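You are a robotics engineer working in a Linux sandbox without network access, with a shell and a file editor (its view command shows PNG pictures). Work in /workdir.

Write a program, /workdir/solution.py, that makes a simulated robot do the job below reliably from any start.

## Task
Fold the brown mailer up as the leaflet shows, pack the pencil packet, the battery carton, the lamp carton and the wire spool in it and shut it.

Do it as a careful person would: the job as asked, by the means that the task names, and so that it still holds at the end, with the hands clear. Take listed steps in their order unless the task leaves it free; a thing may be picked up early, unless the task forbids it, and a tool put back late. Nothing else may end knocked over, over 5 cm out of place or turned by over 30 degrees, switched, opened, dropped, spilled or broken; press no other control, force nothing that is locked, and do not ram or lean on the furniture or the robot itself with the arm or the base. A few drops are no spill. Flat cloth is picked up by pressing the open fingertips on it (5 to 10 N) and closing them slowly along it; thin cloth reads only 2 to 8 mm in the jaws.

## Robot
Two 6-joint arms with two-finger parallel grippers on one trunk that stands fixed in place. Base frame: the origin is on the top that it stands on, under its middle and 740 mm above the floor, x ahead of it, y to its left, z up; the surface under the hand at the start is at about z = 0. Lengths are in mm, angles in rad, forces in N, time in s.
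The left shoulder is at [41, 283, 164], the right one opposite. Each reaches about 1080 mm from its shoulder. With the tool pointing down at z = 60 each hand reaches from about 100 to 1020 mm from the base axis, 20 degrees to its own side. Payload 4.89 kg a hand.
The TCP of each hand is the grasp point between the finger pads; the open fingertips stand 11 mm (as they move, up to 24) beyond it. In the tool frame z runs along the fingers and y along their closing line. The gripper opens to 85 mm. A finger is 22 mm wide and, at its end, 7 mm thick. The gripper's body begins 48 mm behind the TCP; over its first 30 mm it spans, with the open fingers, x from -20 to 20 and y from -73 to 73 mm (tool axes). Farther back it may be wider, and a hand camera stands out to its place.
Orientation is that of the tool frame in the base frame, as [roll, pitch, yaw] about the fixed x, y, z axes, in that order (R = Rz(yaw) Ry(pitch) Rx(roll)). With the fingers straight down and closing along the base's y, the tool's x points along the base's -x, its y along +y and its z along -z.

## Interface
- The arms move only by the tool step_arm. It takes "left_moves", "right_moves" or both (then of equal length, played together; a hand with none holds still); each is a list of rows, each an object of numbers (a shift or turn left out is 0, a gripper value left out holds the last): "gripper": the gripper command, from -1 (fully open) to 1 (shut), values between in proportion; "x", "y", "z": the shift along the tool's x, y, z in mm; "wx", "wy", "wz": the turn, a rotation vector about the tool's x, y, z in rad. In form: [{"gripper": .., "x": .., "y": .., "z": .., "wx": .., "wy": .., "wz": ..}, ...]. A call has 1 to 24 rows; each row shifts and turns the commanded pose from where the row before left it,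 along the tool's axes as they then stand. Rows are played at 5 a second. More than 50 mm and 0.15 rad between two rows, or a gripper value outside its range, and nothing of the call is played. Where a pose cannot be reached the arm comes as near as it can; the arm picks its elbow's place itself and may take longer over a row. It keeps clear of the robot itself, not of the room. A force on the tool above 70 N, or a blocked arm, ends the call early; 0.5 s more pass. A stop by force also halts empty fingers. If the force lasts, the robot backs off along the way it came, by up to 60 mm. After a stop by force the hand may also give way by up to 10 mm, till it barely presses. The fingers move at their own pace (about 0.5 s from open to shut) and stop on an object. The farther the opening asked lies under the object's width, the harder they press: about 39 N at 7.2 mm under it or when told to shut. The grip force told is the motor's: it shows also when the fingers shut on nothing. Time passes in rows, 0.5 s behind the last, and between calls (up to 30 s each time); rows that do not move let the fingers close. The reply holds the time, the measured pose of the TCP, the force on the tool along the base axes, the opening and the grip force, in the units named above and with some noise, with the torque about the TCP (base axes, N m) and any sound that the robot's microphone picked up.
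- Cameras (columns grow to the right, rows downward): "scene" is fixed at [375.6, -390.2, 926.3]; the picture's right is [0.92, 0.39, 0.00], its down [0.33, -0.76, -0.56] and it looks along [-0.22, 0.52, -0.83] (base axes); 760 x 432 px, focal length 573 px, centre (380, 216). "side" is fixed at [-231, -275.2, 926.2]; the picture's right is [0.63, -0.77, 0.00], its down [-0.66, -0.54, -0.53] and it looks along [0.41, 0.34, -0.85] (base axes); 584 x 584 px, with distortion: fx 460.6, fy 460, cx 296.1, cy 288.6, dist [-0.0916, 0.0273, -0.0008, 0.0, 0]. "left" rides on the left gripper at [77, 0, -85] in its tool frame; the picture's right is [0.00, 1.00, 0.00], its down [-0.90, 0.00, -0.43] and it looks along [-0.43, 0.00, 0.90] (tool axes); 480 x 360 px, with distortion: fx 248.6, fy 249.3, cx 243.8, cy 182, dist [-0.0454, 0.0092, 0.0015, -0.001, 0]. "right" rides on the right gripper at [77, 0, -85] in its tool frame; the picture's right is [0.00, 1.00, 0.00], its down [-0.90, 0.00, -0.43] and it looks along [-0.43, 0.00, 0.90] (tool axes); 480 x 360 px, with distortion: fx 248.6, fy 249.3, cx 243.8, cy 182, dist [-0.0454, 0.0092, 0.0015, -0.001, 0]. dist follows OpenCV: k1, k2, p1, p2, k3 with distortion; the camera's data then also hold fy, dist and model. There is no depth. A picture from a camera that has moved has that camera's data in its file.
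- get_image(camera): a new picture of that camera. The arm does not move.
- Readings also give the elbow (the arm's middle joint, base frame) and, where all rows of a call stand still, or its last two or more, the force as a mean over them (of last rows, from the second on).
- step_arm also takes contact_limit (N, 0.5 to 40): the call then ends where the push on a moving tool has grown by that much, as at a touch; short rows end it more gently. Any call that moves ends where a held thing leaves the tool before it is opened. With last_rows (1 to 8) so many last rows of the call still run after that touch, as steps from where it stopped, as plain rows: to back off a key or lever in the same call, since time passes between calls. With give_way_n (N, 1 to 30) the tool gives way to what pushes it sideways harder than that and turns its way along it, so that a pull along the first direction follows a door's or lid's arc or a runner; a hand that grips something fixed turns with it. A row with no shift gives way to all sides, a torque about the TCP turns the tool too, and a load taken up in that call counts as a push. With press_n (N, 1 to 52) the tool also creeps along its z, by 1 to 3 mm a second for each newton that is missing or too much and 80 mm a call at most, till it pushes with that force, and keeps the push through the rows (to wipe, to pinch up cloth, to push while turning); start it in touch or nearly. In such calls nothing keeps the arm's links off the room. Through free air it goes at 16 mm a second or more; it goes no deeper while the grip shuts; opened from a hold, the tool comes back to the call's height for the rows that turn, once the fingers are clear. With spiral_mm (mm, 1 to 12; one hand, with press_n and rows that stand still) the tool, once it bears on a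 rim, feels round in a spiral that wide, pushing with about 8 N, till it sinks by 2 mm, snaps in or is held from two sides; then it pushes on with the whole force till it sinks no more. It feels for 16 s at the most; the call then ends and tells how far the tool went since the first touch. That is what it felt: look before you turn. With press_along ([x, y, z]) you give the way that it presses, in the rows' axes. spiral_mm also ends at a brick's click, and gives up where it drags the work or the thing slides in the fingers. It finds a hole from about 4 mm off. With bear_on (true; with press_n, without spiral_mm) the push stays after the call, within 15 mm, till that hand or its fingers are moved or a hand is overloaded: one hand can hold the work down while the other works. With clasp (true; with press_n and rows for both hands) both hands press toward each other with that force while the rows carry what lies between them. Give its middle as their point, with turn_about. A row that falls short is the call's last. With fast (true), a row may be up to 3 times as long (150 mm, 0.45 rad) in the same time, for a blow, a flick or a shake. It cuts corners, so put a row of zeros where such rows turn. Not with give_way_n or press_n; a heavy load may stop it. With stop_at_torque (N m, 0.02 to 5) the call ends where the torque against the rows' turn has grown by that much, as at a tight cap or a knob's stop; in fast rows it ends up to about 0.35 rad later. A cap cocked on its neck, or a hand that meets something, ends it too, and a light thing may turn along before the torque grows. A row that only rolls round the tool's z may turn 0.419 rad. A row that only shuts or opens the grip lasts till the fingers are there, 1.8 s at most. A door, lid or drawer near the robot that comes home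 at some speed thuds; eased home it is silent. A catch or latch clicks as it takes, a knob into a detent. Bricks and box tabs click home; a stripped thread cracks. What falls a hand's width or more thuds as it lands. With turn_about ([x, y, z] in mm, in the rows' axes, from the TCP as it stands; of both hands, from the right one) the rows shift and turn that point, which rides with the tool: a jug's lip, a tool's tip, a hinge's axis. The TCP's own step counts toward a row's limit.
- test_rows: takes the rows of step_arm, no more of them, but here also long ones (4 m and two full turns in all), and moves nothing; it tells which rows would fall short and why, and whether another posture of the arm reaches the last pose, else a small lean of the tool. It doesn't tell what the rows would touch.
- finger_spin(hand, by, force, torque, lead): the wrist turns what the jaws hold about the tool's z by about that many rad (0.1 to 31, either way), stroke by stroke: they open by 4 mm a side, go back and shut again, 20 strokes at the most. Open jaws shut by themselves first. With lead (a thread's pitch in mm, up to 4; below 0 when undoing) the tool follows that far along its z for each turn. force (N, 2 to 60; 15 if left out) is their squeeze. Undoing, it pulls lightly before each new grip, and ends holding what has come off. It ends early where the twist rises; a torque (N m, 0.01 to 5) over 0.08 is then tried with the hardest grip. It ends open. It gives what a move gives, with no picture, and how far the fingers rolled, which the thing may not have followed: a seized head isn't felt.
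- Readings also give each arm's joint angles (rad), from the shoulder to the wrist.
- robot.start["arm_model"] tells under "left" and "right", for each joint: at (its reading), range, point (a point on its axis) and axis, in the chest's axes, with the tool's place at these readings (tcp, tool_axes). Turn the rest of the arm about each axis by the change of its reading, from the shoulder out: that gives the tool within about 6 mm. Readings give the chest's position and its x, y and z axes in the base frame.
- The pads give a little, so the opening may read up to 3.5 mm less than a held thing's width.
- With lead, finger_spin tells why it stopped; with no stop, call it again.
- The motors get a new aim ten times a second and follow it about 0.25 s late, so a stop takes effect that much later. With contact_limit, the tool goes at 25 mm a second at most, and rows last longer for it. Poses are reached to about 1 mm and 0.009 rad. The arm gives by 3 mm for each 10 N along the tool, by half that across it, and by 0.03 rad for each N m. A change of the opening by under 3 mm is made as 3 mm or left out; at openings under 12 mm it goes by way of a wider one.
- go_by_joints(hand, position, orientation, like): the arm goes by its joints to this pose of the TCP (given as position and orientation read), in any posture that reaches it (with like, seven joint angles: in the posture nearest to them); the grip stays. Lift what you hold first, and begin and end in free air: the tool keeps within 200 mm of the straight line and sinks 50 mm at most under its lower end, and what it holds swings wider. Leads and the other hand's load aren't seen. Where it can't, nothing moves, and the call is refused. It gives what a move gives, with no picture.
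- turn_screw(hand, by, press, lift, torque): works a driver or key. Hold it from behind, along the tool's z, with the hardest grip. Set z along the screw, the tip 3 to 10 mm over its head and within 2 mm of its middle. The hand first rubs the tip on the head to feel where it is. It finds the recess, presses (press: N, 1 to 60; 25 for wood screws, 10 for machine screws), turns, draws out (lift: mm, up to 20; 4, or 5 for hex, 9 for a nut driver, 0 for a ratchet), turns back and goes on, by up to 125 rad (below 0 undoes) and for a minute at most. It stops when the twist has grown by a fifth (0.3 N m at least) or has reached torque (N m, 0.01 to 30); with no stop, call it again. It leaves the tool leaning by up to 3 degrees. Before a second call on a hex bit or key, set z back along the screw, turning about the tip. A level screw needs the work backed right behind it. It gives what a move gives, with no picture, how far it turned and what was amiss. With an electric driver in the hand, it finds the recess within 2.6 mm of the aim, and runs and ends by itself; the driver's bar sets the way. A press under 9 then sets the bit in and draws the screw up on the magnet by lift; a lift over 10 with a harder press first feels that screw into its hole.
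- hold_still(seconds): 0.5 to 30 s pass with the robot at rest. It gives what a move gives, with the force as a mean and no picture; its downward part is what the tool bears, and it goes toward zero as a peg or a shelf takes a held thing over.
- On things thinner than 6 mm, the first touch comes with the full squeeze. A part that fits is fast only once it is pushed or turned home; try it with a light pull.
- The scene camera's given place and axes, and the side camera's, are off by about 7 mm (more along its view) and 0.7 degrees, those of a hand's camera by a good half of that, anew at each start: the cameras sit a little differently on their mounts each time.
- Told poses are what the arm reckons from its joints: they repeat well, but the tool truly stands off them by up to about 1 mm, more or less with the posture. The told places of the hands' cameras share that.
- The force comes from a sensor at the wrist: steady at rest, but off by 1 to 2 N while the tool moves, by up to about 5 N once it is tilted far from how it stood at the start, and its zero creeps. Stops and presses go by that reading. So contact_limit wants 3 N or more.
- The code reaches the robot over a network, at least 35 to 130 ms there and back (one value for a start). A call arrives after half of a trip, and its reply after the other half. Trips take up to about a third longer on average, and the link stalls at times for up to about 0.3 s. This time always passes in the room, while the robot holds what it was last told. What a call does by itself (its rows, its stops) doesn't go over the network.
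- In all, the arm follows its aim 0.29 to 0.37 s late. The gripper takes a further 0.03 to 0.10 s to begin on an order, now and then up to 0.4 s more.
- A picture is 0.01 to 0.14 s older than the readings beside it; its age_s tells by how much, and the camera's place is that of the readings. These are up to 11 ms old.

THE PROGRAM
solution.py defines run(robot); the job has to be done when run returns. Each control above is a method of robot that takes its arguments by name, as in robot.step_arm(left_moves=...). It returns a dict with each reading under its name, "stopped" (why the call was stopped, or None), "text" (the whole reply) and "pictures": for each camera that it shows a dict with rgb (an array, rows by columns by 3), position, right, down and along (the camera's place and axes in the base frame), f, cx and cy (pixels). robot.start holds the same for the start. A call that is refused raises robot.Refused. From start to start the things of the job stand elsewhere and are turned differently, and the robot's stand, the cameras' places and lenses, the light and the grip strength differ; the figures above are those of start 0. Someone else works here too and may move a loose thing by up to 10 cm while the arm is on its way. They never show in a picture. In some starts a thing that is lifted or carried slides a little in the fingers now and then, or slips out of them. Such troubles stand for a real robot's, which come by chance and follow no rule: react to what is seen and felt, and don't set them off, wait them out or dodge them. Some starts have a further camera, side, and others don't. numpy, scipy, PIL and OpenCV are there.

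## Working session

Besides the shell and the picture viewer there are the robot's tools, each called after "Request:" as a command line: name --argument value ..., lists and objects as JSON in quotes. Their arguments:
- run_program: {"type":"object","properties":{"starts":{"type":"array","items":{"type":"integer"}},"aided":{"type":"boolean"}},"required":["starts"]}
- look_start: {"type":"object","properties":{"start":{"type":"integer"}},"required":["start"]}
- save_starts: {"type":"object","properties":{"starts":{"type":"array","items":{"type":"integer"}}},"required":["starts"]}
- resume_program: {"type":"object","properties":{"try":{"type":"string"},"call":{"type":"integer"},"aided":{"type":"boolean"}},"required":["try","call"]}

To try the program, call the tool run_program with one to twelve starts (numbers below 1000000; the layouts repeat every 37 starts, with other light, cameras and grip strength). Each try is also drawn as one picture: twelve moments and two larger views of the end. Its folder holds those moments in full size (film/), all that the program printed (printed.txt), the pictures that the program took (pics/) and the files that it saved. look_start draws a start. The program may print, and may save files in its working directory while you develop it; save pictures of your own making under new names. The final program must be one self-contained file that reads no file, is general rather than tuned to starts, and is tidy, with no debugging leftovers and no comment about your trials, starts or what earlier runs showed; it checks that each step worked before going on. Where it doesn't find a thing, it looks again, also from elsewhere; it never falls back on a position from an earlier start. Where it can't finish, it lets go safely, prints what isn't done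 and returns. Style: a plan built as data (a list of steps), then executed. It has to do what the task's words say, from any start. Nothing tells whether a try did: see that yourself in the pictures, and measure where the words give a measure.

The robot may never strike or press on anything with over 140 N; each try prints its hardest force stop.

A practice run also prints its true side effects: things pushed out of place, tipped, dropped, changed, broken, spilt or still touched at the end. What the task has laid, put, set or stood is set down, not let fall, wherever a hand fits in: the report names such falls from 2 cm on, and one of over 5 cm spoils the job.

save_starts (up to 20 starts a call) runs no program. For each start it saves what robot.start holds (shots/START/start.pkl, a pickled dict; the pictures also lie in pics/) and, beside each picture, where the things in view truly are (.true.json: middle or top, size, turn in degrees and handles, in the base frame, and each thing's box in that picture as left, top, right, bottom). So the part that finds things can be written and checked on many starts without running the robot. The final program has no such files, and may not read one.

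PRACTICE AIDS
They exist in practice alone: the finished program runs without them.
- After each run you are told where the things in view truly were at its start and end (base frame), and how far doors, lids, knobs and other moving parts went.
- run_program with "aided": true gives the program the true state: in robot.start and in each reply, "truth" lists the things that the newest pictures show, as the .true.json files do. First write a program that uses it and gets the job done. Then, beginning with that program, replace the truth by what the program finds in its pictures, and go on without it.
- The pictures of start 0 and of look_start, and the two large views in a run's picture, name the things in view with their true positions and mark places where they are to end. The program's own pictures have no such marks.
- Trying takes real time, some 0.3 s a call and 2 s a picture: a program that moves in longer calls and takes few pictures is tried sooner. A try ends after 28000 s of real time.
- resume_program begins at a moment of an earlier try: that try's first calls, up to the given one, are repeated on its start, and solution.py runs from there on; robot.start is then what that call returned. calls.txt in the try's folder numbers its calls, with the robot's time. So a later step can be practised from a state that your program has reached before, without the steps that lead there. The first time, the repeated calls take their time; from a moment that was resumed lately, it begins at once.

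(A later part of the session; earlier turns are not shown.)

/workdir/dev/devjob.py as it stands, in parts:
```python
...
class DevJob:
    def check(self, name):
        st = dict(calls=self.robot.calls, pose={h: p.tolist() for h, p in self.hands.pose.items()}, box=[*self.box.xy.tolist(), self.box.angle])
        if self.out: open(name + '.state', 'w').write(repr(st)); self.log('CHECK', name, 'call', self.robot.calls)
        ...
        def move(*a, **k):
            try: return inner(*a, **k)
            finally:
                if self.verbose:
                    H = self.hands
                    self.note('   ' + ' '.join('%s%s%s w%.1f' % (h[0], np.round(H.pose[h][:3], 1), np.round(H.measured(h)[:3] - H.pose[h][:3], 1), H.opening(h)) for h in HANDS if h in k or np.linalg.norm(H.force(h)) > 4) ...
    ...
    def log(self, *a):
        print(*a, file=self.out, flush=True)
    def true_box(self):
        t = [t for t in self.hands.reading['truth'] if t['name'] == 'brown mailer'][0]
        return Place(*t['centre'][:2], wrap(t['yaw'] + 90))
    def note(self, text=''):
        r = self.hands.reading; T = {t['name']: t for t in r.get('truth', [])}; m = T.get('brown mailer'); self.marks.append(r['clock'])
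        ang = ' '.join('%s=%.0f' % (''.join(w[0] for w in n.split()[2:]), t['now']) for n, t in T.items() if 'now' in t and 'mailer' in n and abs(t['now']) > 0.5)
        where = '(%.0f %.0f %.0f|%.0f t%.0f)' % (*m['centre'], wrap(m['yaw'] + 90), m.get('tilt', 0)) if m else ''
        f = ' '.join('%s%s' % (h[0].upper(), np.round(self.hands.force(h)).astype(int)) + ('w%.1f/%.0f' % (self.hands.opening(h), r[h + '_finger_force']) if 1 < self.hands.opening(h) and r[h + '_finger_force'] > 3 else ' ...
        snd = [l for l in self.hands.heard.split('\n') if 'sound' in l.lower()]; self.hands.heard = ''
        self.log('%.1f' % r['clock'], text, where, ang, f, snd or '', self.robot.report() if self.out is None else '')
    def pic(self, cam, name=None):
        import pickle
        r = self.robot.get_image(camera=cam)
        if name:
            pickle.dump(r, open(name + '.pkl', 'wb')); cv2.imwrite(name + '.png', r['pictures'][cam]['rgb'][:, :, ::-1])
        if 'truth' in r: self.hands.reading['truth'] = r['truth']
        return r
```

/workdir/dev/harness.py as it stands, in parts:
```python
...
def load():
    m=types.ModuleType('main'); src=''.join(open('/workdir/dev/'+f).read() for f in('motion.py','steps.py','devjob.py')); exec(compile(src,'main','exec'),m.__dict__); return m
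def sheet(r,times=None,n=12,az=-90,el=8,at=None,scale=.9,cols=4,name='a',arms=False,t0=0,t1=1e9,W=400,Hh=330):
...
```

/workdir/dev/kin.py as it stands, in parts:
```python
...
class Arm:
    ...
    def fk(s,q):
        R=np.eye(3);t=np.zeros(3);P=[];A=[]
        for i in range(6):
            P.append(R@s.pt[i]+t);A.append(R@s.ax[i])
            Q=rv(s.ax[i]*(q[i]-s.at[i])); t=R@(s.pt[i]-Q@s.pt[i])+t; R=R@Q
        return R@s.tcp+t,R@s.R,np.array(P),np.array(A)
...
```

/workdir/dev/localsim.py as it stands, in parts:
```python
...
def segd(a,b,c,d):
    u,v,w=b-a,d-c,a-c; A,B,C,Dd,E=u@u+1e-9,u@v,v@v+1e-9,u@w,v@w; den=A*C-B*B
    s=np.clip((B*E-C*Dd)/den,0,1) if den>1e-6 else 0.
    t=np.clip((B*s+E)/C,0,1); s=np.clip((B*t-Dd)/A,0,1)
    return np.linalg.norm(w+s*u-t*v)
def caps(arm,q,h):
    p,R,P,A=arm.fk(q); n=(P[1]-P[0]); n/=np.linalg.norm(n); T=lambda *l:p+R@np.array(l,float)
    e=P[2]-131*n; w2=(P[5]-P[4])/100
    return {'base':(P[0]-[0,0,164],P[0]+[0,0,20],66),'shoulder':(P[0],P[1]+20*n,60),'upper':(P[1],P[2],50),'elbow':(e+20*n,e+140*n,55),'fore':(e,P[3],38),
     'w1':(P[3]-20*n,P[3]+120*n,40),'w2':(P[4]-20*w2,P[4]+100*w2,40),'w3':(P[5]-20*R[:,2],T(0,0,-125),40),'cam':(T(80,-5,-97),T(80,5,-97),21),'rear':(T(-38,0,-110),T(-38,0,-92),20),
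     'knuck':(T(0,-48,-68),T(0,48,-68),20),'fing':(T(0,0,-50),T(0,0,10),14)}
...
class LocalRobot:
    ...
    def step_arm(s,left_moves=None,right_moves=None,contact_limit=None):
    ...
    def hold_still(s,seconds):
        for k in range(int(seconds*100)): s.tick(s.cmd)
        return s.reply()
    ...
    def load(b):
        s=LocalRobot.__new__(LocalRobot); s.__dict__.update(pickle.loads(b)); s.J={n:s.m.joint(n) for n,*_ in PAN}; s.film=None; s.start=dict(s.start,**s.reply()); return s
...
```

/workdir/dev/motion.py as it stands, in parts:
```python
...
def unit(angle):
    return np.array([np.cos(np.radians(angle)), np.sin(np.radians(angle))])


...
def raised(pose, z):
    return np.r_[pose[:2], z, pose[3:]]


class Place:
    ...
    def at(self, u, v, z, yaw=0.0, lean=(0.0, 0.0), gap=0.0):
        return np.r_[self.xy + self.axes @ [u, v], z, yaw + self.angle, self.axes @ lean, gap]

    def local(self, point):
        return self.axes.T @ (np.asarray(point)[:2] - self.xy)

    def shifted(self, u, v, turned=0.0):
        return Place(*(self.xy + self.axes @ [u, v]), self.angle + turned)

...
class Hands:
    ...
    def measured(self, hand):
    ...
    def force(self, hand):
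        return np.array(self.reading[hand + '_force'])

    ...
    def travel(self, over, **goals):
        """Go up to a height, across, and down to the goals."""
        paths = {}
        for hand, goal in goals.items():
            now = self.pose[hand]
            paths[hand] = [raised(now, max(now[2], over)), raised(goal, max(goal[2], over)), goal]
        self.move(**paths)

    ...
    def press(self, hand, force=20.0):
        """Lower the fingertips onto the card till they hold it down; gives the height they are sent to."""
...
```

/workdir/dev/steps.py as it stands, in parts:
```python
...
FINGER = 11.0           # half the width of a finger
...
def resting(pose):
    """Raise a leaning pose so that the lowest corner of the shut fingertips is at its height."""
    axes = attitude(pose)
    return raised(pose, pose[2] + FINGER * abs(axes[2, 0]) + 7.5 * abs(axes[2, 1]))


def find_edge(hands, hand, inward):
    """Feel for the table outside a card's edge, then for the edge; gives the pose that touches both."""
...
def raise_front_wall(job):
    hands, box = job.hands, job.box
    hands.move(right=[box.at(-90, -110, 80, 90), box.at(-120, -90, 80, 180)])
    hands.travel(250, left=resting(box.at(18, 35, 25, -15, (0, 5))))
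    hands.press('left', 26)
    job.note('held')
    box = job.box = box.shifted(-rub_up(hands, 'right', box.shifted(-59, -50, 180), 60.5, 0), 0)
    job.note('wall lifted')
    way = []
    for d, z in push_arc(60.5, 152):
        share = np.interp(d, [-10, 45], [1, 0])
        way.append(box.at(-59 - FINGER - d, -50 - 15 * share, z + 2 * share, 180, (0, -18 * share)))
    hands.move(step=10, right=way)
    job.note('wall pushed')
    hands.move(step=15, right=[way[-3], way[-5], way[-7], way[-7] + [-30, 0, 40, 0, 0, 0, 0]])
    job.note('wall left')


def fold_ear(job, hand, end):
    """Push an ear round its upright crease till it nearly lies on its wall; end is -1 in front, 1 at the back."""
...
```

```bash
cd /workdir/dev; python - <<'E'
s=open('steps.py').read()
s=s.replace("box.shifted(-59, -50, 180)","box.shifted(-59, -74, 180)").replace("box.at(-59 - FINGER - d, -50 - 15 * share,","box.at(-59 - FINGER - d, -74 + 9 * share,")
open('steps.py','w').write(s)
E
./mk 024 back <<'E'
job.pic('side'); job.box=job.true_box()
raise_front_wall(job); job.check('front')
job.box=job.true_box()
fold_ear(job,'right',-1); fold_ear(job,'right',1); job.check('ears')
job.pic('right','a'); job.pic('side','b'); job.note()
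E
cat > S <<'E'
#!/bin/bash
# strip of film frames of the newest run
cd /workdir; ls $(ls -d runs/* | tail -1)/film
E
chmod +x S
```

```text
(no output)
```

Request:
resume_program --try "024_start2" --call 47 --aided true

```text
start 2: the program ran to its end; ended at 163 s after 28 calls; force stops 0; side effects: kit box is still touched; picture: runs/026_start2/film.png
truly, at the start (base frame, mm): brown mailer middle [158.0, 210.0, 2.0], turned -99.0 degrees; pencil packet middle [211.0, -168.0, 13.0], turned -87.0 degrees; brown mailer inside top [162.0, 209.0, 3.0], turned -99.0 degrees; battery carton middle [149.0, -156.0, 14.0], turned -95.0 degrees; lamp carton middle [86.0, -178.0, 13.0], turned -84.0 degrees; wire spool middle [21.0, -159.0, 14.0], turned -90.0 degrees; mailer leaflet middle [551.0, 135.0, 133.0], turned -109.0 degrees; brown mailer tuck flap middle [420.0, 169.0, 2.0], turned to -0.0 degrees (shut 90.0, open 0.0); brown mailer lid middle [335.0, 182.0, 2.0], turned to -0.0 degrees (shut 90.0, open 0.0); brown mailer left lid wing middle [353.0, 291.0, 2.0], turned to 0.0 degrees (shut 90.0, open 0.0); brown mailer right lid wing middle [319.0, 73.0, 2.0], turned to 0.0 degrees (shut 90.0, open 0.0); calculator middle [620.0, -475.0, 10.0], turned -102.0 degrees; brown mailer back wall middle [248.0, 196.0, 2.0], turned to -0.0 degrees (shut 90.0, open 0.0); brown mailer left back ear middle [265.0, 316.0, 2.0], turned to 0.0 degrees (shut 90.0, open 0.0); brown mailer right back ear middle [227.0, 76.0, 2.0], turned to 0.0 degrees (shut 90.0, open 0.0); orange t-shirt middle [359.0, -441.0, 39.0], its own corners (two of the hem, then the upper outer ends) [[419.0, -417.0, 5.0], [368.0, -464.0, 5.0], [251.0, -430.0, 5.0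], [334.0, -402.0, 5.0]], the middle of its top edge [343.0, -419.0, 80.0], 17% lying open
truly, at the end (base frame, mm): brown mailer middle [251.0, 196.0, 2.0], turned -101.0 degrees; pencil packet middle [211.0, -168.0, 13.0], turned -87.0 degrees; brown mailer inside top [254.0, 196.0, 3.0], turned -101.0 degrees; battery carton middle [149.0, -156.0, 14.0], turned -95.0 degrees; lamp carton middle [86.0, -178.0, 13.0], turned -84.0 degrees; wire spool middle [21.0, -159.0, 14.0], turned -90.0 degrees; brown mailer back wall middle [322.0, 182.0, 30.0], turned to 64.3 degrees (shut 90.0, open 0.0); brown mailer right back ear middle [279.0, 88.0, 40.0], turned to 76.1 degrees (shut 90.0, open 0.0); brown mailer left outer wall middle [276.0, 324.0, 2.0], turned to 0.1 degrees (shut 90.0, open 0.0); brown mailer left back ear middle [347.0, 301.0, 28.0], turned to -5.3 degrees (shut 90.0, open 0.0); brown mailer right lid wing middle [353.0, 64.0, 101.0], turned to -1.5 degrees (shut 90.0, open 0.0); brown mailer right outer wall middle [225.0, 69.0, 2.0], turned to 0.0 degrees (shut 90.0, open 0.0); brown mailer front wall middle [162.0, 214.0, 2.0], turned to 0.1 degrees (shut 90.0, open 0.0); brown mailer right wall top middle [218.0, 35.0, 2.0], turned to 0.1 degrees (shut 90.0, open 0.0); brown mailer left wall top middle [283.0, 358.0, 2.0], turned to 0.0 degrees (shut 90.0, open 0.0); brown mailer right inner wall middle [212.0, 1.0, 2.0], turned to -0.0 degrees (shut 90.0, open 0.0)
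truly, parts that move: brown mailer tuck flap turns from 90 (shut) to 0 (open) degrees: -0 at the start, -0 to 11.9 on the way, 11.9 at the end; brown mailer lid turns from 90 (shut) to 0 (open) degrees: -0 at the start, -17.1 to -0 on the way, -17.1 at the end; brown mailer left lid wing turns from 90 (shut) to 0 (open) degrees: 0 at the start, 0 to 0.4 on the way, 0.4 at the end; brown mailer right lid wing turns from 90 (shut) to 0 (open) degrees: 0 at the start, -1.5 to 0.4 on the way, -1.5 at the end; brown mailer back wall turns from 90 (shut) to 0 (open) degrees: -0 at the start, -0 to 73.9 on the way, 64.3 at the end; brown mailer left back ear turns from 90 (shut) to 0 (open) degrees: 0 at the start, -5.3 to 0 on the way, -5.3 at the end; brown mailer right back ear turns from 90 (shut) to 0 (open) degrees: 0 at the start, -5.3 to 149.4 on the way, 76.1 at the end; brown mailer right outer wall turns from 90 (shut) to 0 (open) degrees: 0.1 at the start, 0 to 0.1 on the way, 0 at the end
```

```bash
cd /workdir/dev; ./L; ./S
```

```text
111.4 held (249 197 2|-12 t0) bw=70 lbe=-5 l=-17 L[-6 -1 27] R[ 1 -1  0]  
124.7 rubbed (250 196 2|-11 t0) bw=69 lbe=-5 l=-17 L[ 0  0 21] R[ 0  0 -1]  
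126.1 wall lifted (250 196 2|-11 t0) bw=69 lbe=-5 l=-17 L[ 0 -1 21] R[0 0 0]  
131.3 wall pushed (250 196 2|-11 t0) bw=69 lbe=-5 rbe=-5 l=-17 L[ 0  0 21] R[ 1 -2  0]  
133.5 wall left (250 196 2|-11 t0) bw=69 lbe=-5 l=-17 L[ 0  0 21] R[ 1 -1  0]  
CHECK front call 64
147.6 ear pushed (251 196 2|-11 t0) bw=69 lbe=-5 rbe=-5 l=-17 L[ 0  0 21] R[ 1 -1 -1]  
150.6 ear left (251 196 2|-11 t0) bw=69 lbe=-5 rbe=-5 l=-17 L[ 0  0 21] R[ 1 -1 -1]  
159.4 ear pushed (251 196 2|-11 t0) rbe=149 bw=64 lbe=-5 rlw=-2 l=-17 L[ 0  0 21] R[ 0 -2  0]  
162.4 ear left (251 196 2|-11 t0) bw=64 rbe=76 lbe=-5 rlw=-2 L[ 0  0 21] R[ 1 -1  0]  
CHECK ears call 73
162.4  (251 196 2|-11 t0) bw=64 rbe=76 lbe=-5 rlw=-2 L[ 0  0 21] R[ 1 -1  0]  
00_95s.png
01_103s.png
02_109s.png
03_109s.png
04_116s.png
05_125s.png
06_131s.png
07_139s.png
08_146s.png
09_146s.png
10_158s.png
11_163s.png
```

```bash
cd /workdir/dev; ./mk 024 back <<'E'
job.pic('side'); job.box=box=job.true_box()
hands.move(right=[box.at(-90, -110, 80, 90), box.at(-120, -90, 80, 180)])
hands.travel(250, left=resting(box.at(18, 35, 25, -15, (0, 5))))
hands.press('left', 26)
job.verbose=60
hand='right'; crease=box.shifted(-59,-74,180); length=60.5; yaw=0
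hands.travel(80, **{hand: crease.at(length + FINGER + 9, 0, 25, yaw)})
touch = find_edge(hands, hand, -crease.axes[:, 0])
shift = crease.local(touch)[0] - FINGER - length
job.log(shift, touch); job.pic('right','a')
way = [(length + 1, 0.5), (length + 1, -0.6), (length - 3, -0.6)]
way += [(length - 3) * unit(angle) for angle in (2,4,6,10,15,20)]
for d,z in way: hands.move(step=6, right=[crease.at(shift + FINGER + d, 0, touch[2] + z, yaw)])
job.pic('right','b'); job.note()
E
```

```text
(no output)
```

Request:
resume_program --try "024_start2" --call 47 --aided true

```text
start 2: the program ran to its end; ended at 130 s after 23 calls; force stops 0; side effects: kit box is still touched; picture: runs/027_start2/film.png
truly, at the start (base frame, mm): brown mailer middle [158.0, 210.0, 2.0], turned -99.0 degrees; pencil packet middle [211.0, -168.0, 13.0], turned -87.0 degrees; brown mailer inside top [162.0, 209.0, 3.0], turned -99.0 degrees; battery carton middle [149.0, -156.0, 14.0], turned -95.0 degrees; lamp carton middle [86.0, -178.0, 13.0], turned -84.0 degrees; wire spool middle [21.0, -159.0, 14.0], turned -90.0 degrees; mailer leaflet middle [551.0, 135.0, 133.0], turned -109.0 degrees; brown mailer tuck flap middle [420.0, 169.0, 2.0], turned to -0.0 degrees (shut 90.0, open 0.0); brown mailer lid middle [335.0, 182.0, 2.0], turned to -0.0 degrees (shut 90.0, open 0.0); brown mailer left lid wing middle [353.0, 291.0, 2.0], turned to 0.0 degrees (shut 90.0, open 0.0); brown mailer right lid wing middle [319.0, 73.0, 2.0], turned to 0.0 degrees (shut 90.0, open 0.0); calculator middle [620.0, -475.0, 10.0], turned -102.0 degrees; brown mailer back wall middle [248.0, 196.0, 2.0], turned to -0.0 degrees (shut 90.0, open 0.0); brown mailer left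 back ear middle [265.0, 316.0, 2.0], turned to 0.0 degrees (shut 90.0, open 0.0); brown mailer right back ear middle [227.0, 76.0, 2.0], turned to 0.0 degrees (shut 90.0, open 0.0); orange t-shirt middle [359.0, -441.0, 39.0], its own corners (two of the hem, then the upper outer ends) [[419.0, -417.0, 5.0], [368.0, -464.0, 5.0], [251.0, -430.0, 5.0], [334.0, -402.0, 5.0]], the middle of its top edge [343.0, -419.0, 80.0], 17% lying open
truly, at the end (base frame, mm): brown mailer middle [251.0, 196.0, 2.0], turned -101.0 degrees; pencil packet middle [211.0, -168.0, 13.0], turned -87.0 degrees; brown mailer inside top [255.0, 196.0, 3.0], turned -101.0 degrees; battery carton middle [149.0, -156.0, 14.0], turned -95.0 degrees; lamp carton middle [86.0, -178.0, 13.0], turned -84.0 degrees; wire spool middle [21.0, -159.0, 14.0], turned -90.0 degrees; brown mailer back wall middle [320.0, 183.0, 31.0], turned to 69.4 degrees (shut 90.0, open 0.0); brown mailer right front ear middle [139.0, 95.0, 2.0], turned to 0.2 degrees (shut 90.0, open 0.0); brown mailer front wall middle [162.0, 214.0, 2.0], turned to 0.6 degrees (shut 90.0, open 0.0); brown mailer left outer wall middle [277.0, 324.0, 2.0], turned to 0.1 degrees (shut 90.0, open 0.0); brown mailer left back ear middle [345.0, 301.0, 29.0], turned to -5.3 degrees (shut 90.0, open 0.0); brown mailer left wall top middle [284.0, 358.0, 2.0], turned to 0.0 degrees (shut 90.0, open 0.0); brown mailer lid middle [365.0, 173.0, 106.0], turned to -17.1 degrees (shut 90.0, open 0.0); brown mailer left front ear middle [188.0, 333.0, 2.0], turned to 0.1 degrees (shut 90.0, open 0.0); brown mailer left lid wing middle [387.0, 281.0, 107.0], turned to 0.4 degrees (shut 90.0, open 0.0); brown mailer right outer wall middle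 [225.0, 69.0, 2.0], turned to 0.0 degrees (shut 90.0, open 0.0)
truly, parts that move: brown mailer tuck flap turns from 90 (shut) to 0 (open) degrees: -0 at the start, -0 to 11.9 on the way, 11.9 at the end; brown mailer lid turns from 90 (shut) to 0 (open) degrees: -0 at the start, -17.1 to -0 on the way, -17.1 at the end; brown mailer left lid wing turns from 90 (shut) to 0 (open) degrees: 0 at the start, 0 to 0.4 on the way, 0.4 at the end; brown mailer right lid wing turns from 90 (shut) to 0 (open) degrees: 0 at the start, 0 to 0.4 on the way, 0.4 at the end; brown mailer back wall turns from 90 (shut) to 0 (open) degrees: -0 at the start, -0 to 70.3 on the way, 69.4 at the end; brown mailer left back ear turns from 90 (shut) to 0 (open) degrees: 0 at the start, -5.3 to 0 on the way, -5.3 at the end; brown mailer right back ear turns from 90 (shut) to 0 (open) degrees: 0 at the start, -5.3 to 0 on the way, -5.3 at the end; brown mailer right outer wall turns from 90 (shut) to 0 (open) degrees: 0.1 at the start, 0 to 0.1 on the way, 0 at the end
```

```bash
cd /workdir/dev; ./L | sed 's/l\[[^]]*\]\[[^]]*\] w0.0//'
```

```text
112.0     r[ 97.2 153.6  25. ][ 0.2 -0.2 -0.5] w0.0  (249 197 2|-12 t0) bw=70 lbe=-5 l=-17 L[-7  2 27] R[0 0 0]  
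113.4     r[ 97.2 153.6   5. ][ 0.1 -0.1 -0.3] w0.0  (249 197 2|-12 t0) bw=70 lbe=-5 l=-17 L[-7  2 27] R[0 0 0]  
116.2      (249 197 2|-12 t0) bw=70 lbe=-5 l=-17 L[-2  0 25] R[0 0 0]  
116.2     r[ 97.5 153.8   0.1][0. 0. 0.] w0.0  (249 197 2|-12 t0) bw=70 lbe=-5 l=-17 L[-2  0 25] R[0 0 0]  
117.2     r[ 97.2 153.6   1.1][-0.6 -0.3  0. ] w0.0  (249 197 2|-12 t0) bw=70 lbe=-5 l=-17 L[-2  0 25] R[1 0 0]  
120.4      (251 197 2|-12 t0) bw=69 lbe=-5 l=-17 L[-3  3 23] R[1 0 0]  
120.4     r[103.8 151.9   1.3][-0.2 -0.1  0. ] w0.0  (251 197 2|-12 t0) bw=69 lbe=-5 l=-17 L[-3  3 23] R[1 0 0]  
2.150220600446062 [103.80294092 151.91386592   0.08322344 168.02518208  -0.00704536  -0.03321762   0.        ]
121.5     r[102.9 152.4   0.6][ 0.2  0.3 -0.3] w0.0  (251 197 2|-12 t0) bw=69 lbe=-5 l=-17 L[-3  3 23] R[1 0 0]  
122.5     r[102.9 152.4  -0.5][0.2 0.3 0.6] w0.0  (251 197 2|-12 t0) bw=69 lbe=-5 l=-17 L[-3  3 23] R[0 0 2]  
123.5     r[106.8 151.6  -0.5][-1.2  0.5  0.5] w0.0  (251 197 2|-12 t0) bw=69 lbe=-5 l=-17 L[-3  3 23] R[-1  1  3]  
124.5     r[106.8 151.6   2.1][-0.9 -0.1 -0.4] w0.0  (251 197 2|-11 t0) bw=69 fw=1 lbe=-5 l=-17 L[-3  2 23] R[-2  2 -1]  
125.5     r[106.9 151.5   4.1][-1.1 -0.3 -1.4] w0.0  (251 197 2|-11 t0) bw=69 fw=2 lbe=-5 l=-17 L[-2  2 23] R[-3  0 -1]  
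126.5     r[107.1 151.5   6.1][-0.9 -0.3 -1.2] w0.0  (251 197 2|-11 t0) bw=69 fw=4 lbe=-5 l=-17 L[-2  3 23] R[-3  0 -1]  
127.4     r[107.7 151.4  10.1][-0.4  0.2 -0.3] w0.0  (251 197 2|-11 t0) bw=69 fw=1 lbe=-5 l=-17 L[-2  2 23] R[0 0 0]  
128.4     r[108.7 151.2  15. ][-0.2  0.1 -0.2] w0.0  (251 196 2|-11 t0) bw=69 fw=1 lbe=-5 l=-17 L[-2  2 23] R[ 0  0 -1]  
129.4     r[110.2 150.9  19.7][-0.1 -0.4  0. ] w0.0  (251 196 2|-11 t0) bw=69 fw=1 lbe=-5 l=-17 L[-2  2 23] R[ 0  0 -1]  
129.4  (251 196 2|-11 t0) bw=69 fw=1 lbe=-5 l=-17 L[-2  2 23] R[ 0  0 -1]  
```

```bash
cd /workdir/dev; ./mk 024 back <<'E'
job.pic('side'); job.box=box=job.true_box()
hands.move(right=[box.at(-90, -110, 80, 90), box.at(-120, -90, 80, 180)])
hands.travel(250, left=resting(box.at(18, 35, 25, -15, (0, 5))))
hands.press('left', 26)
job.verbose=60
hand='right'; crease=box.shifted(-59,-74,180); length=60.5; yaw=0
pose=crease.at(length + FINGER + 9, 0, 25, yaw)
hands.travel(80, right=pose)
hands.move(step=8, right=[raised(pose, 5)])
hands.move(step=2, touch=4, right=[raised(pose, -4)])
table=hands.pose[hand][2]
hands.move(right=[raised(pose, table-0.3)])
def show(t):
    hands.pose[hand]=hands.measured(hand); job.note('%s %s'%(t,np.round(np.r_[crease.local(hands.pose[hand])-[FINGER,0],hands.pose[hand][2]],1)))
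    job.log([l for l in hands.reading['text'].split('\n') if not l.startswith(('left_','right_','chest','clock'))])
hands.reading=job.robot.step_arm(right_moves=[dict(x=0)],press_n=7,press_along=[1,0,0]); show('pressed')
P=[length*unit(a) for a in (0,3,6,10,15,20,25,30)]
hands.reading=job.robot.step_arm(right_moves=[dict(x=float(a[0]-b[0]),z=float(a[1]-b[1])) for a,b in zip(P,P[1:])],press_n=7,press_along=[1,0,0]); show('lifted')
job.pic('right','b'); job.note()
E
```

```text
(no output)
```

Request:
resume_program --try "024_start2" --call 47 --aided true

```text
start 2: the program ran to its end; ended at 120 s after 13 calls; force stops 0; side effects: kit box is still touched; picture: runs/028_start2/film.png
truly, at the start (base frame, mm): brown mailer middle [158.0, 210.0, 2.0], turned -99.0 degrees; pencil packet middle [211.0, -168.0, 13.0], turned -87.0 degrees; brown mailer inside top [162.0, 209.0, 3.0], turned -99.0 degrees; battery carton middle [149.0, -156.0, 14.0], turned -95.0 degrees; lamp carton middle [86.0, -178.0, 13.0], turned -84.0 degrees; wire spool middle [21.0, -159.0, 14.0], turned -90.0 degrees; mailer leaflet middle [551.0, 135.0, 133.0], turned -109.0 degrees; brown mailer tuck flap middle [420.0, 169.0, 2.0], turned to -0.0 degrees (shut 90.0, open 0.0); brown mailer lid middle [335.0, 182.0, 2.0], turned to -0.0 degrees (shut 90.0, open 0.0); brown mailer left lid wing middle [353.0, 291.0, 2.0], turned to 0.0 degrees (shut 90.0, open 0.0); brown mailer right lid wing middle [319.0, 73.0, 2.0], turned to 0.0 degrees (shut 90.0, open 0.0); calculator middle [620.0, -475.0, 10.0], turned -102.0 degrees; brown mailer back wall middle [248.0, 196.0, 2.0], turned to -0.0 degrees (shut 90.0, open 0.0); brown mailer left back ear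 middle [265.0, 316.0, 2.0], turned to 0.0 degrees (shut 90.0, open 0.0); brown mailer right back ear middle [227.0, 76.0, 2.0], turned to 0.0 degrees (shut 90.0, open 0.0); orange t-shirt middle [359.0, -441.0, 39.0], its own corners (two of the hem, then the upper outer ends) [[419.0, -417.0, 5.0], [368.0, -464.0, 5.0], [251.0, -430.0, 5.0], [334.0, -402.0, 5.0]], the middle of its top edge [343.0, -419.0, 80.0], 17% lying open
truly, at the end (base frame, mm): brown mailer middle [249.0, 197.0, 2.0], turned -102.0 degrees; pencil packet middle [211.0, -168.0, 13.0], turned -87.0 degrees; brown mailer inside top [253.0, 196.0, 3.0], turned -102.0 degrees; battery carton middle [149.0, -156.0, 14.0], turned -95.0 degrees; lamp carton middle [86.0, -178.0, 13.0], turned -84.0 degrees; wire spool middle [21.0, -159.0, 14.0], turned -90.0 degrees; brown mailer back wall middle [317.0, 182.0, 31.0], turned to 70.0 degrees (shut 90.0, open 0.0); brown mailer right front ear middle [137.0, 97.0, 2.0], turned to 0.2 degrees (shut 90.0, open 0.0); brown mailer front wall middle [161.0, 216.0, 2.0], turned to 0.2 degrees (shut 90.0, open 0.0); brown mailer left outer wall middle [276.0, 324.0, 2.0], turned to 0.1 degrees (shut 90.0, open 0.0); brown mailer left back ear middle [345.0, 300.0, 29.0], turned to -5.3 degrees (shut 90.0, open 0.0); brown mailer lid middle [362.0, 173.0, 107.0], turned to -17.1 degrees (shut 90.0, open 0.0); brown mailer left wall top middle [284.0, 358.0, 2.0], turned to 0.0 degrees (shut 90.0, open 0.0); brown mailer left front ear middle [187.0, 334.0, 2.0], turned to 0.1 degrees (shut 90.0, open 0.0); brown mailer right outer wall middle [222.0, 70.0, 2.0], turned to 0.1 degrees (shut 90.0, open 0.0); brown mailer left lid wing middle [385.0, 280.0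, 107.0], turned to 0.4 degrees (shut 90.0, open 0.0)
truly, parts that move: brown mailer tuck flap turns from 90 (shut) to 0 (open) degrees: -0 at the start, -0 to 11.9 on the way, 11.9 at the end; brown mailer lid turns from 90 (shut) to 0 (open) degrees: -0 at the start, -17.1 to -0 on the way, -17.1 at the end; brown mailer left lid wing turns from 90 (shut) to 0 (open) degrees: 0 at the start, 0 to 0.4 on the way, 0.4 at the end; brown mailer right lid wing turns from 90 (shut) to 0 (open) degrees: 0 at the start, 0 to 0.4 on the way, 0.4 at the end; brown mailer back wall turns from 90 (shut) to 0 (open) degrees: -0 at the start, -0 to 70.3 on the way, 70 at the end; brown mailer left back ear turns from 90 (shut) to 0 (open) degrees: 0 at the start, -5.3 to 0 on the way, -5.3 at the end; brown mailer right back ear turns from 90 (shut) to 0 (open) degrees: 0 at the start, -5.3 to 0 on the way, -5.3 at the end; brown mailer right outer wall turns from 90 (shut) to 0 (open) degrees: 0.1 at the start, 0.1 to 0.1 on the way, 0.1 at the end
```

```bash
cd /workdir/dev; ./L | sed 's/l\[[^]]*\]\[[^]]*\] w0.0//'
```

```text
112.0     r[ 97.2 153.6  25. ][ 0.2 -0.2 -0.5] w0.0  (249 197 2|-12 t0) bw=70 lbe=-5 l=-17 L[-7  2 27] R[0 0 0]  
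113.4     r[ 97.2 153.6   5. ][ 0.1 -0.1 -0.3] w0.0  (249 197 2|-12 t0) bw=70 lbe=-5 l=-17 L[-7  2 27] R[0 0 0]  
116.2      (249 197 2|-12 t0) bw=70 lbe=-5 l=-17 L[-2  0 25] R[0 0 0]  
116.2     r[ 97.5 153.7   0.1][0. 0. 0.] w0.0  (249 197 2|-12 t0) bw=70 lbe=-5 l=-17 L[-2  0 25] R[0 0 0]  
117.2     r[ 97.2 153.6  -0.2][0.3 0.1 0.3] w0.0  (249 197 2|-12 t0) bw=70 lbe=-5 l=-17 L[-2  0 25] R[1 0 1]  
118.2 pressed [68.  -0.2  0.3] (249 197 2|-12 t0) bw=70 lbe=-5 l=-17 L[-2  0 25] R[0 0 0]  
["right joints allow a turn about the tool's z of: [3.316, -1.396]"]
120.3 lifted [46.3  0.3 30.1] (249 197 2|-12 t0) bw=70 lbe=-5 l=-17 L[-2  0 25] R[0 0 0]  
["right joints allow a turn about the tool's z of: [3.316, -1.222]"]
120.3  (249 197 2|-12 t0) bw=70 lbe=-5 l=-17 L[-2  0 25] R[0 0 0]  
```

```bash
cd /workdir; python - <<'E'
s=open('solution.py').read()
s=s.replace("right_moves=[dict(x=0)],press_n=7","right_moves=[dict(x=0)]*12,press_n=8").replace("press_n=7","press_n=8").replace("(0,3,6,10,15,20,25,30)","(0,3,6,10,15,20,25,30,35,40,45)")
open('solution.py','w').write(s)
E
```

```text
(no output)
```

Request:
resume_program --try "024_start2" --call 47 --aided true

```text
start 2: the program ran to its end; ended at 124 s after 14 calls; force stops 0; side effects: kit box is still touched; picture: runs/029_start2/film.png
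truly, at the start (base frame, mm): brown mailer middle [158.0, 210.0, 2.0], turned -99.0 degrees; pencil packet middle [211.0, -168.0, 13.0], turned -87.0 degrees; brown mailer inside top [162.0, 209.0, 3.0], turned -99.0 degrees; battery carton middle [149.0, -156.0, 14.0], turned -95.0 degrees; lamp carton middle [86.0, -178.0, 13.0], turned -84.0 degrees; wire spool middle [21.0, -159.0, 14.0], turned -90.0 degrees; mailer leaflet middle [551.0, 135.0, 133.0], turned -109.0 degrees; brown mailer tuck flap middle [420.0, 169.0, 2.0], turned to -0.0 degrees (shut 90.0, open 0.0); brown mailer lid middle [335.0, 182.0, 2.0], turned to -0.0 degrees (shut 90.0, open 0.0); brown mailer left lid wing middle [353.0, 291.0, 2.0], turned to 0.0 degrees (shut 90.0, open 0.0); brown mailer right lid wing middle [319.0, 73.0, 2.0], turned to 0.0 degrees (shut 90.0, open 0.0); calculator middle [620.0, -475.0, 10.0], turned -102.0 degrees; brown mailer back wall middle [248.0, 196.0, 2.0], turned to -0.0 degrees (shut 90.0, open 0.0); brown mailer left back ear middle [265.0, 316.0, 2.0], turned to 0.0 degrees (shut 90.0, open 0.0); brown mailer right back ear middle [227.0, 76.0, 2.0], turned to 0.0 degrees (shut 90.0, open 0.0); orange t-shirt middle [359.0, -441.0, 39.0], its own corners (two of the hem, then the upper outer ends) [[419.0, -417.0, 5.0], [368.0, -464.0, 5.0], [251.0, -430.0, 5.0], [334.0, -402.0, 5.0]], the middle of its top edge [343.0, -419.0, 80.0], 17% lying open
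truly, at the end (base frame, mm): brown mailer middle [252.0, 196.0, 2.0], turned -101.0 degrees; pencil packet middle [211.0, -168.0, 13.0], turned -87.0 degrees; brown mailer inside top [256.0, 196.0, 3.0], turned -101.0 degrees; battery carton middle [149.0, -156.0, 14.0], turned -95.0 degrees; lamp carton middle [86.0, -178.0, 13.0], turned -84.0 degrees; wire spool middle [21.0, -159.0, 14.0], turned -90.0 degrees; brown mailer back wall middle [321.0, 183.0, 31.0], turned to 68.6 degrees (shut 90.0, open 0.0); brown mailer right front ear middle [142.0, 94.0, 2.0], turned to 0.2 degrees (shut 90.0, open 0.0); brown mailer front wall middle [163.0, 213.0, 2.0], turned to 0.4 degrees (shut 90.0, open 0.0); brown mailer left outer wall middle [276.0, 324.0, 2.0], turned to 0.1 degrees (shut 90.0, open 0.0); brown mailer left back ear middle [345.0, 302.0, 29.0], turned to -5.3 degrees (shut 90.0, open 0.0); brown mailer left wall top middle [282.0, 358.0, 2.0], turned to 0.0 degrees (shut 90.0, open 0.0); brown mailer lid middle [368.0, 174.0, 105.0], turned to -17.1 degrees (shut 90.0, open 0.0); brown mailer right outer wall middle [228.0, 68.0, 2.0], turned to 0.0 degrees (shut 90.0, open 0.0); brown mailer left front ear middle [186.0, 332.0, 2.0], turned to 0.1 degrees (shut 90.0, open 0.0); brown mailer left lid wing middle [388.0, 283.0, 106.0], turned to 0.4 degrees (shut 90.0, open 0.0)
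truly, parts that move: brown mailer tuck flap turns from 90 (shut) to 0 (open) degrees: -0 at the start, -0 to 11.9 on the way, 11.9 at the end; brown mailer lid turns from 90 (shut) to 0 (open) degrees: -0 at the start, -17.1 to -0 on the way, -17.1 at the end; brown mailer left lid wing turns from 90 (shut) to 0 (open) degrees: 0 at the start, 0 to 0.4 on the way, 0.4 at the end; brown mailer right lid wing turns from 90 (shut) to 0 (open) degrees: 0 at the start, 0 to 0.4 on the way, 0.4 at the end; brown mailer back wall turns from 90 (shut) to 0 (open) degrees: -0 at the start, -0 to 70.3 on the way, 68.6 at the end; brown mailer left back ear turns from 90 (shut) to 0 (open) degrees: 0 at the start, -5.3 to 0 on the way, -5.3 at the end; brown mailer right back ear turns from 90 (shut) to 0 (open) degrees: 0 at the start, -5.3 to 0 on the way, -5.3 at the end; brown mailer right outer wall turns from 90 (shut) to 0 (open) degrees: 0.1 at the start, 0 to 0.1 on the way, 0 at the end
```

```bash
cd /workdir/dev; ./L | sed 's/l\[[^]]*\]\[[^]]*\] w0.0//' | tail -5
```

```text
121.3 pressed [60.2  0.7  0.2] (251 197 2|-11 t0) bw=69 lbe=-5 l=-17 L[-1  1 21] R[-7 -1  2]  
["right joints allow a turn about the tool's z of: [3.316, -1.222]"]
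124.1 lifted [30.5 -0.5 42.9] (252 196 2|-11 t0) bw=69 lbe=-5 l=-17 L[-2  2 21] R[0 0 0]  
["right joints allow a turn about the tool's z of: [3.316, -1.222]"]
124.1  (252 196 2|-11 t0) bw=69 lbe=-5 l=-17 L[-2  2 21] R[0 0 0]  
```

```bash
cd /workdir/dev; ./mk 024 back <<'E'
job.pic('side'); job.box=box=job.true_box()
hands.move(right=[box.at(-90, -110, 80, 90), box.at(-120, -90, 80, 180)])
hands.travel(250, left=resting(box.at(18, 15, 25, -45, (0, 5))))
hands.press('left', 30)
hand='right'; length=60.5; yaw=0; table=0.1
def ang():
    t=[t for t in hands.reading['truth'] if t['name']=='brown mailer front wall']
    return t[0]['now'] if t else -99
for bite,angles,dz in ((3,(5,10,15,20,25),-.6),(6,(5,10,15,20,25),-.6),(3,(12,25),-.6),(6,(12,25),-.6),(3,(3,6,9,12),-.6),(3,(25,),-.6),(3,(5,10,15,20,25),-2)):
    box=job.true_box(); crease=box.shifted(-59,-55,180)
    P=lambda d,z: crease.at(FINGER+d,0,table+z,yaw)
    hands.move(step=12,right=[P(length+8,25),P(length+3,4),P(length+2,dz)])
    way=[(length-bite,dz),(length-bite,dz)]+[(length-bite)*unit(a) for a in angles]
    hands.move(step=45,right=[P(*w) for w in way])
    a0=ang(); m=hands.measured(hand); f=hands.force(hand)
    hands.reading=job.robot.hold_still(seconds=1.5); job.pic('right'); a1=ang()
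    job.note('bite %s %s dz %s: wall %.1f -> %.1f; tip z %.1f slip %.1f f%s'%(bite,angles,dz,a0,a1,m[2]-table,m[2]-table-length*unit(a0)[1],np.round(f,1)))
    hands.move(step=12,right=[P(length+8,25)])
E
```

```text
(no output)
```

Request:
resume_program --try "024_start2" --call 47 --aided true

```text
start 2: the program ran to its end; ended at 113 s after 7 calls; force stops 1, the hardest at 70 N; side effects: kit box is still touched; picture: runs/030_start2/film.png
truly, at the start (base frame, mm): brown mailer middle [158.0, 210.0, 2.0], turned -99.0 degrees; pencil packet middle [211.0, -168.0, 13.0], turned -87.0 degrees; brown mailer inside top [162.0, 209.0, 3.0], turned -99.0 degrees; battery carton middle [149.0, -156.0, 14.0], turned -95.0 degrees; lamp carton middle [86.0, -178.0, 13.0], turned -84.0 degrees; wire spool middle [21.0, -159.0, 14.0], turned -90.0 degrees; mailer leaflet middle [551.0, 135.0, 133.0], turned -109.0 degrees; brown mailer tuck flap middle [420.0, 169.0, 2.0], turned to -0.0 degrees (shut 90.0, open 0.0); brown mailer lid middle [335.0, 182.0, 2.0], turned to -0.0 degrees (shut 90.0, open 0.0); brown mailer left lid wing middle [353.0, 291.0, 2.0], turned to 0.0 degrees (shut 90.0, open 0.0); brown mailer right lid wing middle [319.0, 73.0, 2.0], turned to 0.0 degrees (shut 90.0, open 0.0); calculator middle [620.0, -475.0, 10.0], turned -102.0 degrees; brown mailer back wall middle [248.0, 196.0, 2.0], turned to -0.0 degrees (shut 90.0, open 0.0); brown mailer left back ear middle [265.0, 316.0, 2.0], turned to 0.0 degrees (shut 90.0, open 0.0); brown mailer right back ear middle [227.0, 76.0, 2.0], turned to 0.0 degrees (shut 90.0, open 0.0); orange t-shirt middle [359.0, -441.0, 39.0], its own corners (two of the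 hem, then the upper outer ends) [[419.0, -417.0, 5.0], [368.0, -464.0, 5.0], [251.0, -430.0, 5.0], [334.0, -402.0, 5.0]], the middle of its top edge [343.0, -419.0, 80.0], 17% lying open
truly, at the end (base frame, mm): brown mailer middle [252.0, 196.0, 2.0], turned -101.0 degrees; pencil packet middle [211.0, -168.0, 13.0], turned -87.0 degrees; brown mailer inside top [256.0, 195.0, 3.0], turned -101.0 degrees; battery carton middle [149.0, -156.0, 14.0], turned -95.0 degrees; lamp carton middle [86.0, -178.0, 13.0], turned -84.0 degrees; wire spool middle [21.0, -159.0, 14.0], turned -90.0 degrees; brown mailer back wall middle [321.0, 182.0, 31.0], turned to 68.9 degrees (shut 90.0, open 0.0); brown mailer front wall middle [163.0, 214.0, 2.0], turned to 0.4 degrees (shut 90.0, open 0.0); brown mailer right front ear middle [140.0, 95.0, 2.0], turned to 0.2 degrees (shut 90.0, open 0.0); brown mailer left outer wall middle [277.0, 324.0, 2.0], turned to 0.1 degrees (shut 90.0, open 0.0); brown mailer left back ear middle [346.0, 301.0, 29.0], turned to -5.3 degrees (shut 90.0, open 0.0); brown mailer lid middle [367.0, 173.0, 105.0], turned to -17.1 degrees (shut 90.0, open 0.0); brown mailer right back ear middle [299.0, 63.0, 29.0], turned to -5.3 degrees (shut 90.0, open 0.0); brown mailer left wall top middle [284.0, 358.0, 2.0], turned to 0.0 degrees (shut 90.0, open 0.0); brown mailer left front ear middle [188.0, 333.0, 2.0], turned to 0.1 degrees (shut 90.0, open 0.0); brown mailer right outer wall middle [226.0, 69.0, 2.0], turned to 0.0 degrees (shut 90.0, open 0.0)
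truly, parts that move: brown mailer tuck flap turns from 90 (shut) to 0 (open) degrees: -0 at the start, -0 to 11.9 on the way, 11.9 at the end; brown mailer lid turns from 90 (shut) to 0 (open) degrees: -0 at the start, -17.1 to -0 on the way, -17.1 at the end; brown mailer left lid wing turns from 90 (shut) to 0 (open) degrees: 0 at the start, 0 to 0.4 on the way, 0.4 at the end; brown mailer right lid wing turns from 90 (shut) to 0 (open) degrees: 0 at the start, 0 to 0.4 on the way, 0.4 at the end; brown mailer back wall turns from 90 (shut) to 0 (open) degrees: -0 at the start, -0 to 70.3 on the way, 68.9 at the end; brown mailer left back ear turns from 90 (shut) to 0 (open) degrees: 0 at the start, -5.3 to 0 on the way, -5.3 at the end; brown mailer right back ear turns from 90 (shut) to 0 (open) degrees: 0 at the start, -5.3 to 0 on the way, -5.3 at the end; brown mailer right outer wall turns from 90 (shut) to 0 (open) degrees: 0.1 at the start, 0 to 0.1 on the way, 0 at the end
```

```bash
cd /workdir/dev; ./L | cut -c1-220
```

```text
TROUBLE stopped in row 3 (left hand): the force on the tool passed its limit at 70 N (the readings are from after the stop); the commanded pose is now the measured one clock: 113.2
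left_position: [271.9, 210.4, 27.2]
left_orientation: [-3.084, 0.056, 2.145]
left_force: [-1.0, -0.5, 2.7]
left_ft_torque: [-0.02, -0.01, 0.0]
left_gripper_width: 0.0
left_finger_force: 34.7
left_joint angles: [0.237, -0.192, 0.0, 2.688, 2.496, 1.489, -0.761]
left_elbow: [-21.1, 431.8, 581.2]
right_position: [109.6, 169.9, 24.2]
right_orientation: [3.141, 0.005, -0.21]
right_force: [0.2, 0.5, 0.0]
right_ft_torque: [-0.06, 0.01, -0.01]
right_gripper_width: 0.0
right_finger_force: 32.3
right_joint angles: [1.257, 0.482, 0.0, 1.866, 2.346, 1.566, -1.676]
right_elbow: [114.0, -231.0, 540.9]
right joints allow a turn about the tool's z of: [3.142, -1.396]
chest position: [0.1, 0.0, 164.0]
chest axes: [[1.0, -0.0001, 0.0], [0.0001, 1.0, 0.0], [0.0, 0.0, 1.0]]
stops so far: 1, the hardest at 70 N
stopped in row 3 (left hand): the force on the tool passed its limit at 70 N (the read
113.2 trouble (252 196 2|-11 t0) bw=69 lbe=-5 l=-17 rbe=-5 L[-1  0  3] R[0 0 0]  
```

```bash
cd /workdir; ls runs/030*/film; cat runs/030*/calls.txt | tail -9; python -c "
import cv2,glob
f=sorted(glob.glob('runs/030*/film/*'))[-1]; print(cv2.imread(f).shape)"
```

```text
00_95s.png
01_95s.png
02_103s.png
03_103s.png
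04_103s.png
05_103s.png
06_109s.png
07_109s.png
08_109s.png
09_109s.png
10_113s.png
11_113s.png
46 95.2 s step_arm
47 97.4 s step_arm
48 97.5 s get_image
49 103.1 s step_arm
50 106.7 s step_arm
51 108.1 s step_arm
52 109.5 s step_arm
53 112.0 s step_arm
54 113.2 s step_arm
(400, 640, 3)
```

View /workdir/runs/030_start2/film/11_113s.png

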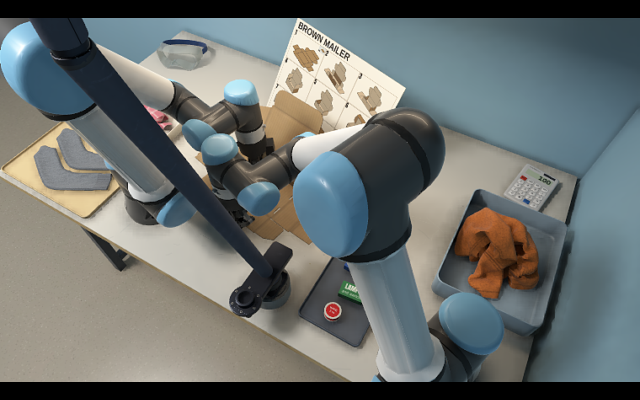

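```bash
cd /workdir/dev; cat kin.py; cat reach.py; python - <<'E'
from localsim import *
st=pickle.load(open('/workdir/shots/2/start.pkl','rb'))
arms={h:Arm(st['arm_model'][h]) for h in H}
def show(ql,qr):
    q={'left':np.array(ql)[[0,1,3,4,5,6]],'right':np.array(qr)[[0,1,3,4,5,6]]}
    C={h:caps(arms[h],q[h],h) for h in H}
    L=sorted((round(segd(p,r,s,t)-ra-rb),a,b) for a,(p,r,ra) in C['left'].items() for b,(s,t,rb) in C['right'].items())
    print(L[:6]); print({h:arms[h].fk(q[h])[0].round() for h in H})
show([0.237, -0.192, 0.0, 2.688, 2.496, 1.489, -0.761],[1.257, 0.482, 0.0, 1.866, 2.346, 1.566, -1.676])
show([0.157, -0.227, 0.0, 2.709, 2.473, 1.485, -0.316],[1.267, 0.358, 0.0, 1.799, 2.155, 1.573, -1.665])
E
```

```text
import numpy as np, pickle
from scipy.spatial.transform import Rotation as Rot
def rv(w):
    t=np.sqrt(w@w)
    if t<1e-12: return np.eye(3)
    k=w/t; K=np.array([[0,-k[2],k[1]],[k[2],0,-k[0]],[-k[1],k[0],0]])
    return np.eye(3)+np.sin(t)*K+(1-np.cos(t))*K@K
IDX=[0,1,3,4,5,6]
class Arm:
    def __init__(s,m,chest=(0,0,164)):
        s.at=np.array(m['at'])[IDX]; s.rng=np.array(m['range'])[IDX]
        s.pt=np.array(m['point'])[IDX]+chest; s.ax=np.array(m['axis'])[IDX]; s.ax/=np.linalg.norm(s.ax,axis=1)[:,None]
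        s.tcp=np.array(m['tcp'])+chest; s.R=Rot.from_matrix(np.array(m['tool_axes']).T).as_matrix()
    def fk(s,q):
        R=np.eye(3);t=np.zeros(3);P=[];A=[]
        for i in range(6):
            P.append(R@s.pt[i]+t);A.append(R@s.ax[i])
            Q=rv(s.ax[i]*(q[i]-s.at[i])); t=R@(s.pt[i]-Q@s.pt[i])+t; R=R@Q
        return R@s.tcp+t,R@s.R,np.array(P),np.array(A)
    def ik(s,p,R,q,it=60):
        q=np.array(q,float)
        for k in range(it):
            p1,R1,P,A=s.fk(q); e=np.r_[(p-p1)/300,Rot.from_matrix(R@R1.T).as_rotvec()]
            if e@e<1e-9: break
            J=np.vstack([np.cross(A,p1-P).T/300,A.T])
            d=np.linalg.solve(J.T@J+1e-4*np.eye(6),J.T@e); m=abs(d).max()
            q+=d*min(1,0.3/m)
        return q,np.sqrt(e@e)
    def margin(s,q): return np.minimum(q-s.rng[:,0],s.rng[:,1]-q)
if __name__=='__main__':
    d=pickle.load(open('/workdir/shots/0/start.pkl','rb'))
    np.set_printoptions(precision=2,suppress=True)
    D=np.diag([-1.,1,-1])
    for h in ('left','right'):
        a=Arm(d['arm_model'][h])
        for p in [(100,200,10),(50,200,10),(0,200,10),(100,280,10),(200,200,10),(200,100,10),(300,100,10),(30,-150,10)]:
            q,e=a.ik(np.array(p,float),D,a.at)
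            print(h,p,q,round(e,4),a.margin(q).min().round(2),a.fk(q)[2][2:].round(0).tolist())
import sys; sys.path.insert(0,'/workdir/dev')
from localsim import *
st=pickle.load(open('/workdir/shots/0/start.pkl','rb')); A={h:Arm(st['arm_model'][h]) for h in H}
D=np.diag([-1.,1,-1])
def att(yaw,lx,ly): return rv(np.radians([-ly,lx,0.]))@rv(np.radians([0,0,yaw*1.]))@D
far={'left':A['left'].ik(np.array([300,800,400.]),D,A['left'].at)[0],'right':A['right'].ik(np.array([300,-800,400.]),D,A['right'].at)[0]}
def solve(h,p,yaw,lx,ly):
    q=A[h].at.copy(); p0=A[h].tcp
    for t in (.25,.5,.75,1):
        R=att(yaw*t,lx*t,ly*t); q,e=A[h].ik(p0+(p-24*R[:,2]-p0)*t,R,q)
    return q,e
def code(h,p,yaw,lx,ly):
    q,e=solve(h,np.array(p,float),yaw,lx,ly)
    if e>.003: return 'X'
    c=clearance(A,{**far,h:q}); bad=[k for k in c if c[k][0]<LIM[k]]
    return {'arms':'a','self':'s','pole':'p','leaf':'l','table':'t','shelf':'h','joint':'j','wrist':'w'}[bad[0]] if bad else '.'
def maps(cases,xs=range(0,401,40),ys=range(400,-81,-40),z=5):
    print('     '+'  '.join(('%s y%d %d,%d'%(c[0][0],*c[1:])).ljust(len(ys)) for c in cases))
    for x in list(xs)[::-1]: print('%4d '%x+'  '.join(''.join(code(c[0],(x,y,z),*c[1:]) for y in ys) for c in cases))
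if __name__=='__main__':
    print('cols y=400..-80 step -40')
    maps([('right',0,0,0),('right',90,0,0),('right',-90,0,0),('right',170,0,0),('right',-170,0,0),('right',0,-25,0),('right',0,25,0),('right',0,0,-25),('right',90,0,-35),('right',0,0,25)])
    maps([('left',0,0,0),('left',90,0,0),('left',-90,0,0),('left',170,0,0),('left',-170,0,0),('left',0,-25,0),('left',0,25,0),('left',0,0,25),('left',-90,0,35),('left',0,0,-25)])
    print(np.round(np.c_[LEAF[:,:2],np.degrees(LEAF[:,2])]).tolist())
[(18, 'knuck', 'cam'), (26, 'shoulder', 'rear'), (30, 'shoulder', 'w2'), (30, 'shoulder', 'w3'), (49, 'w3', 'cam'), (51, 'shoulder', 'knuck')]
{'left': array([271., 211.,  27.]), 'right': array([109., 169.,  23.])}
[(13, 'shoulder', 'knuck'), (18, 'shoulder', 'rear'), (32, 'upper', 'knuck'), (34, 'shoulder', 'w3'), (39, 'w2', 'w3'), (43, 'shoulder', 'w2')]
{'left': array([275., 229.,  26.]), 'right': array([105., 168., 103.])}
```

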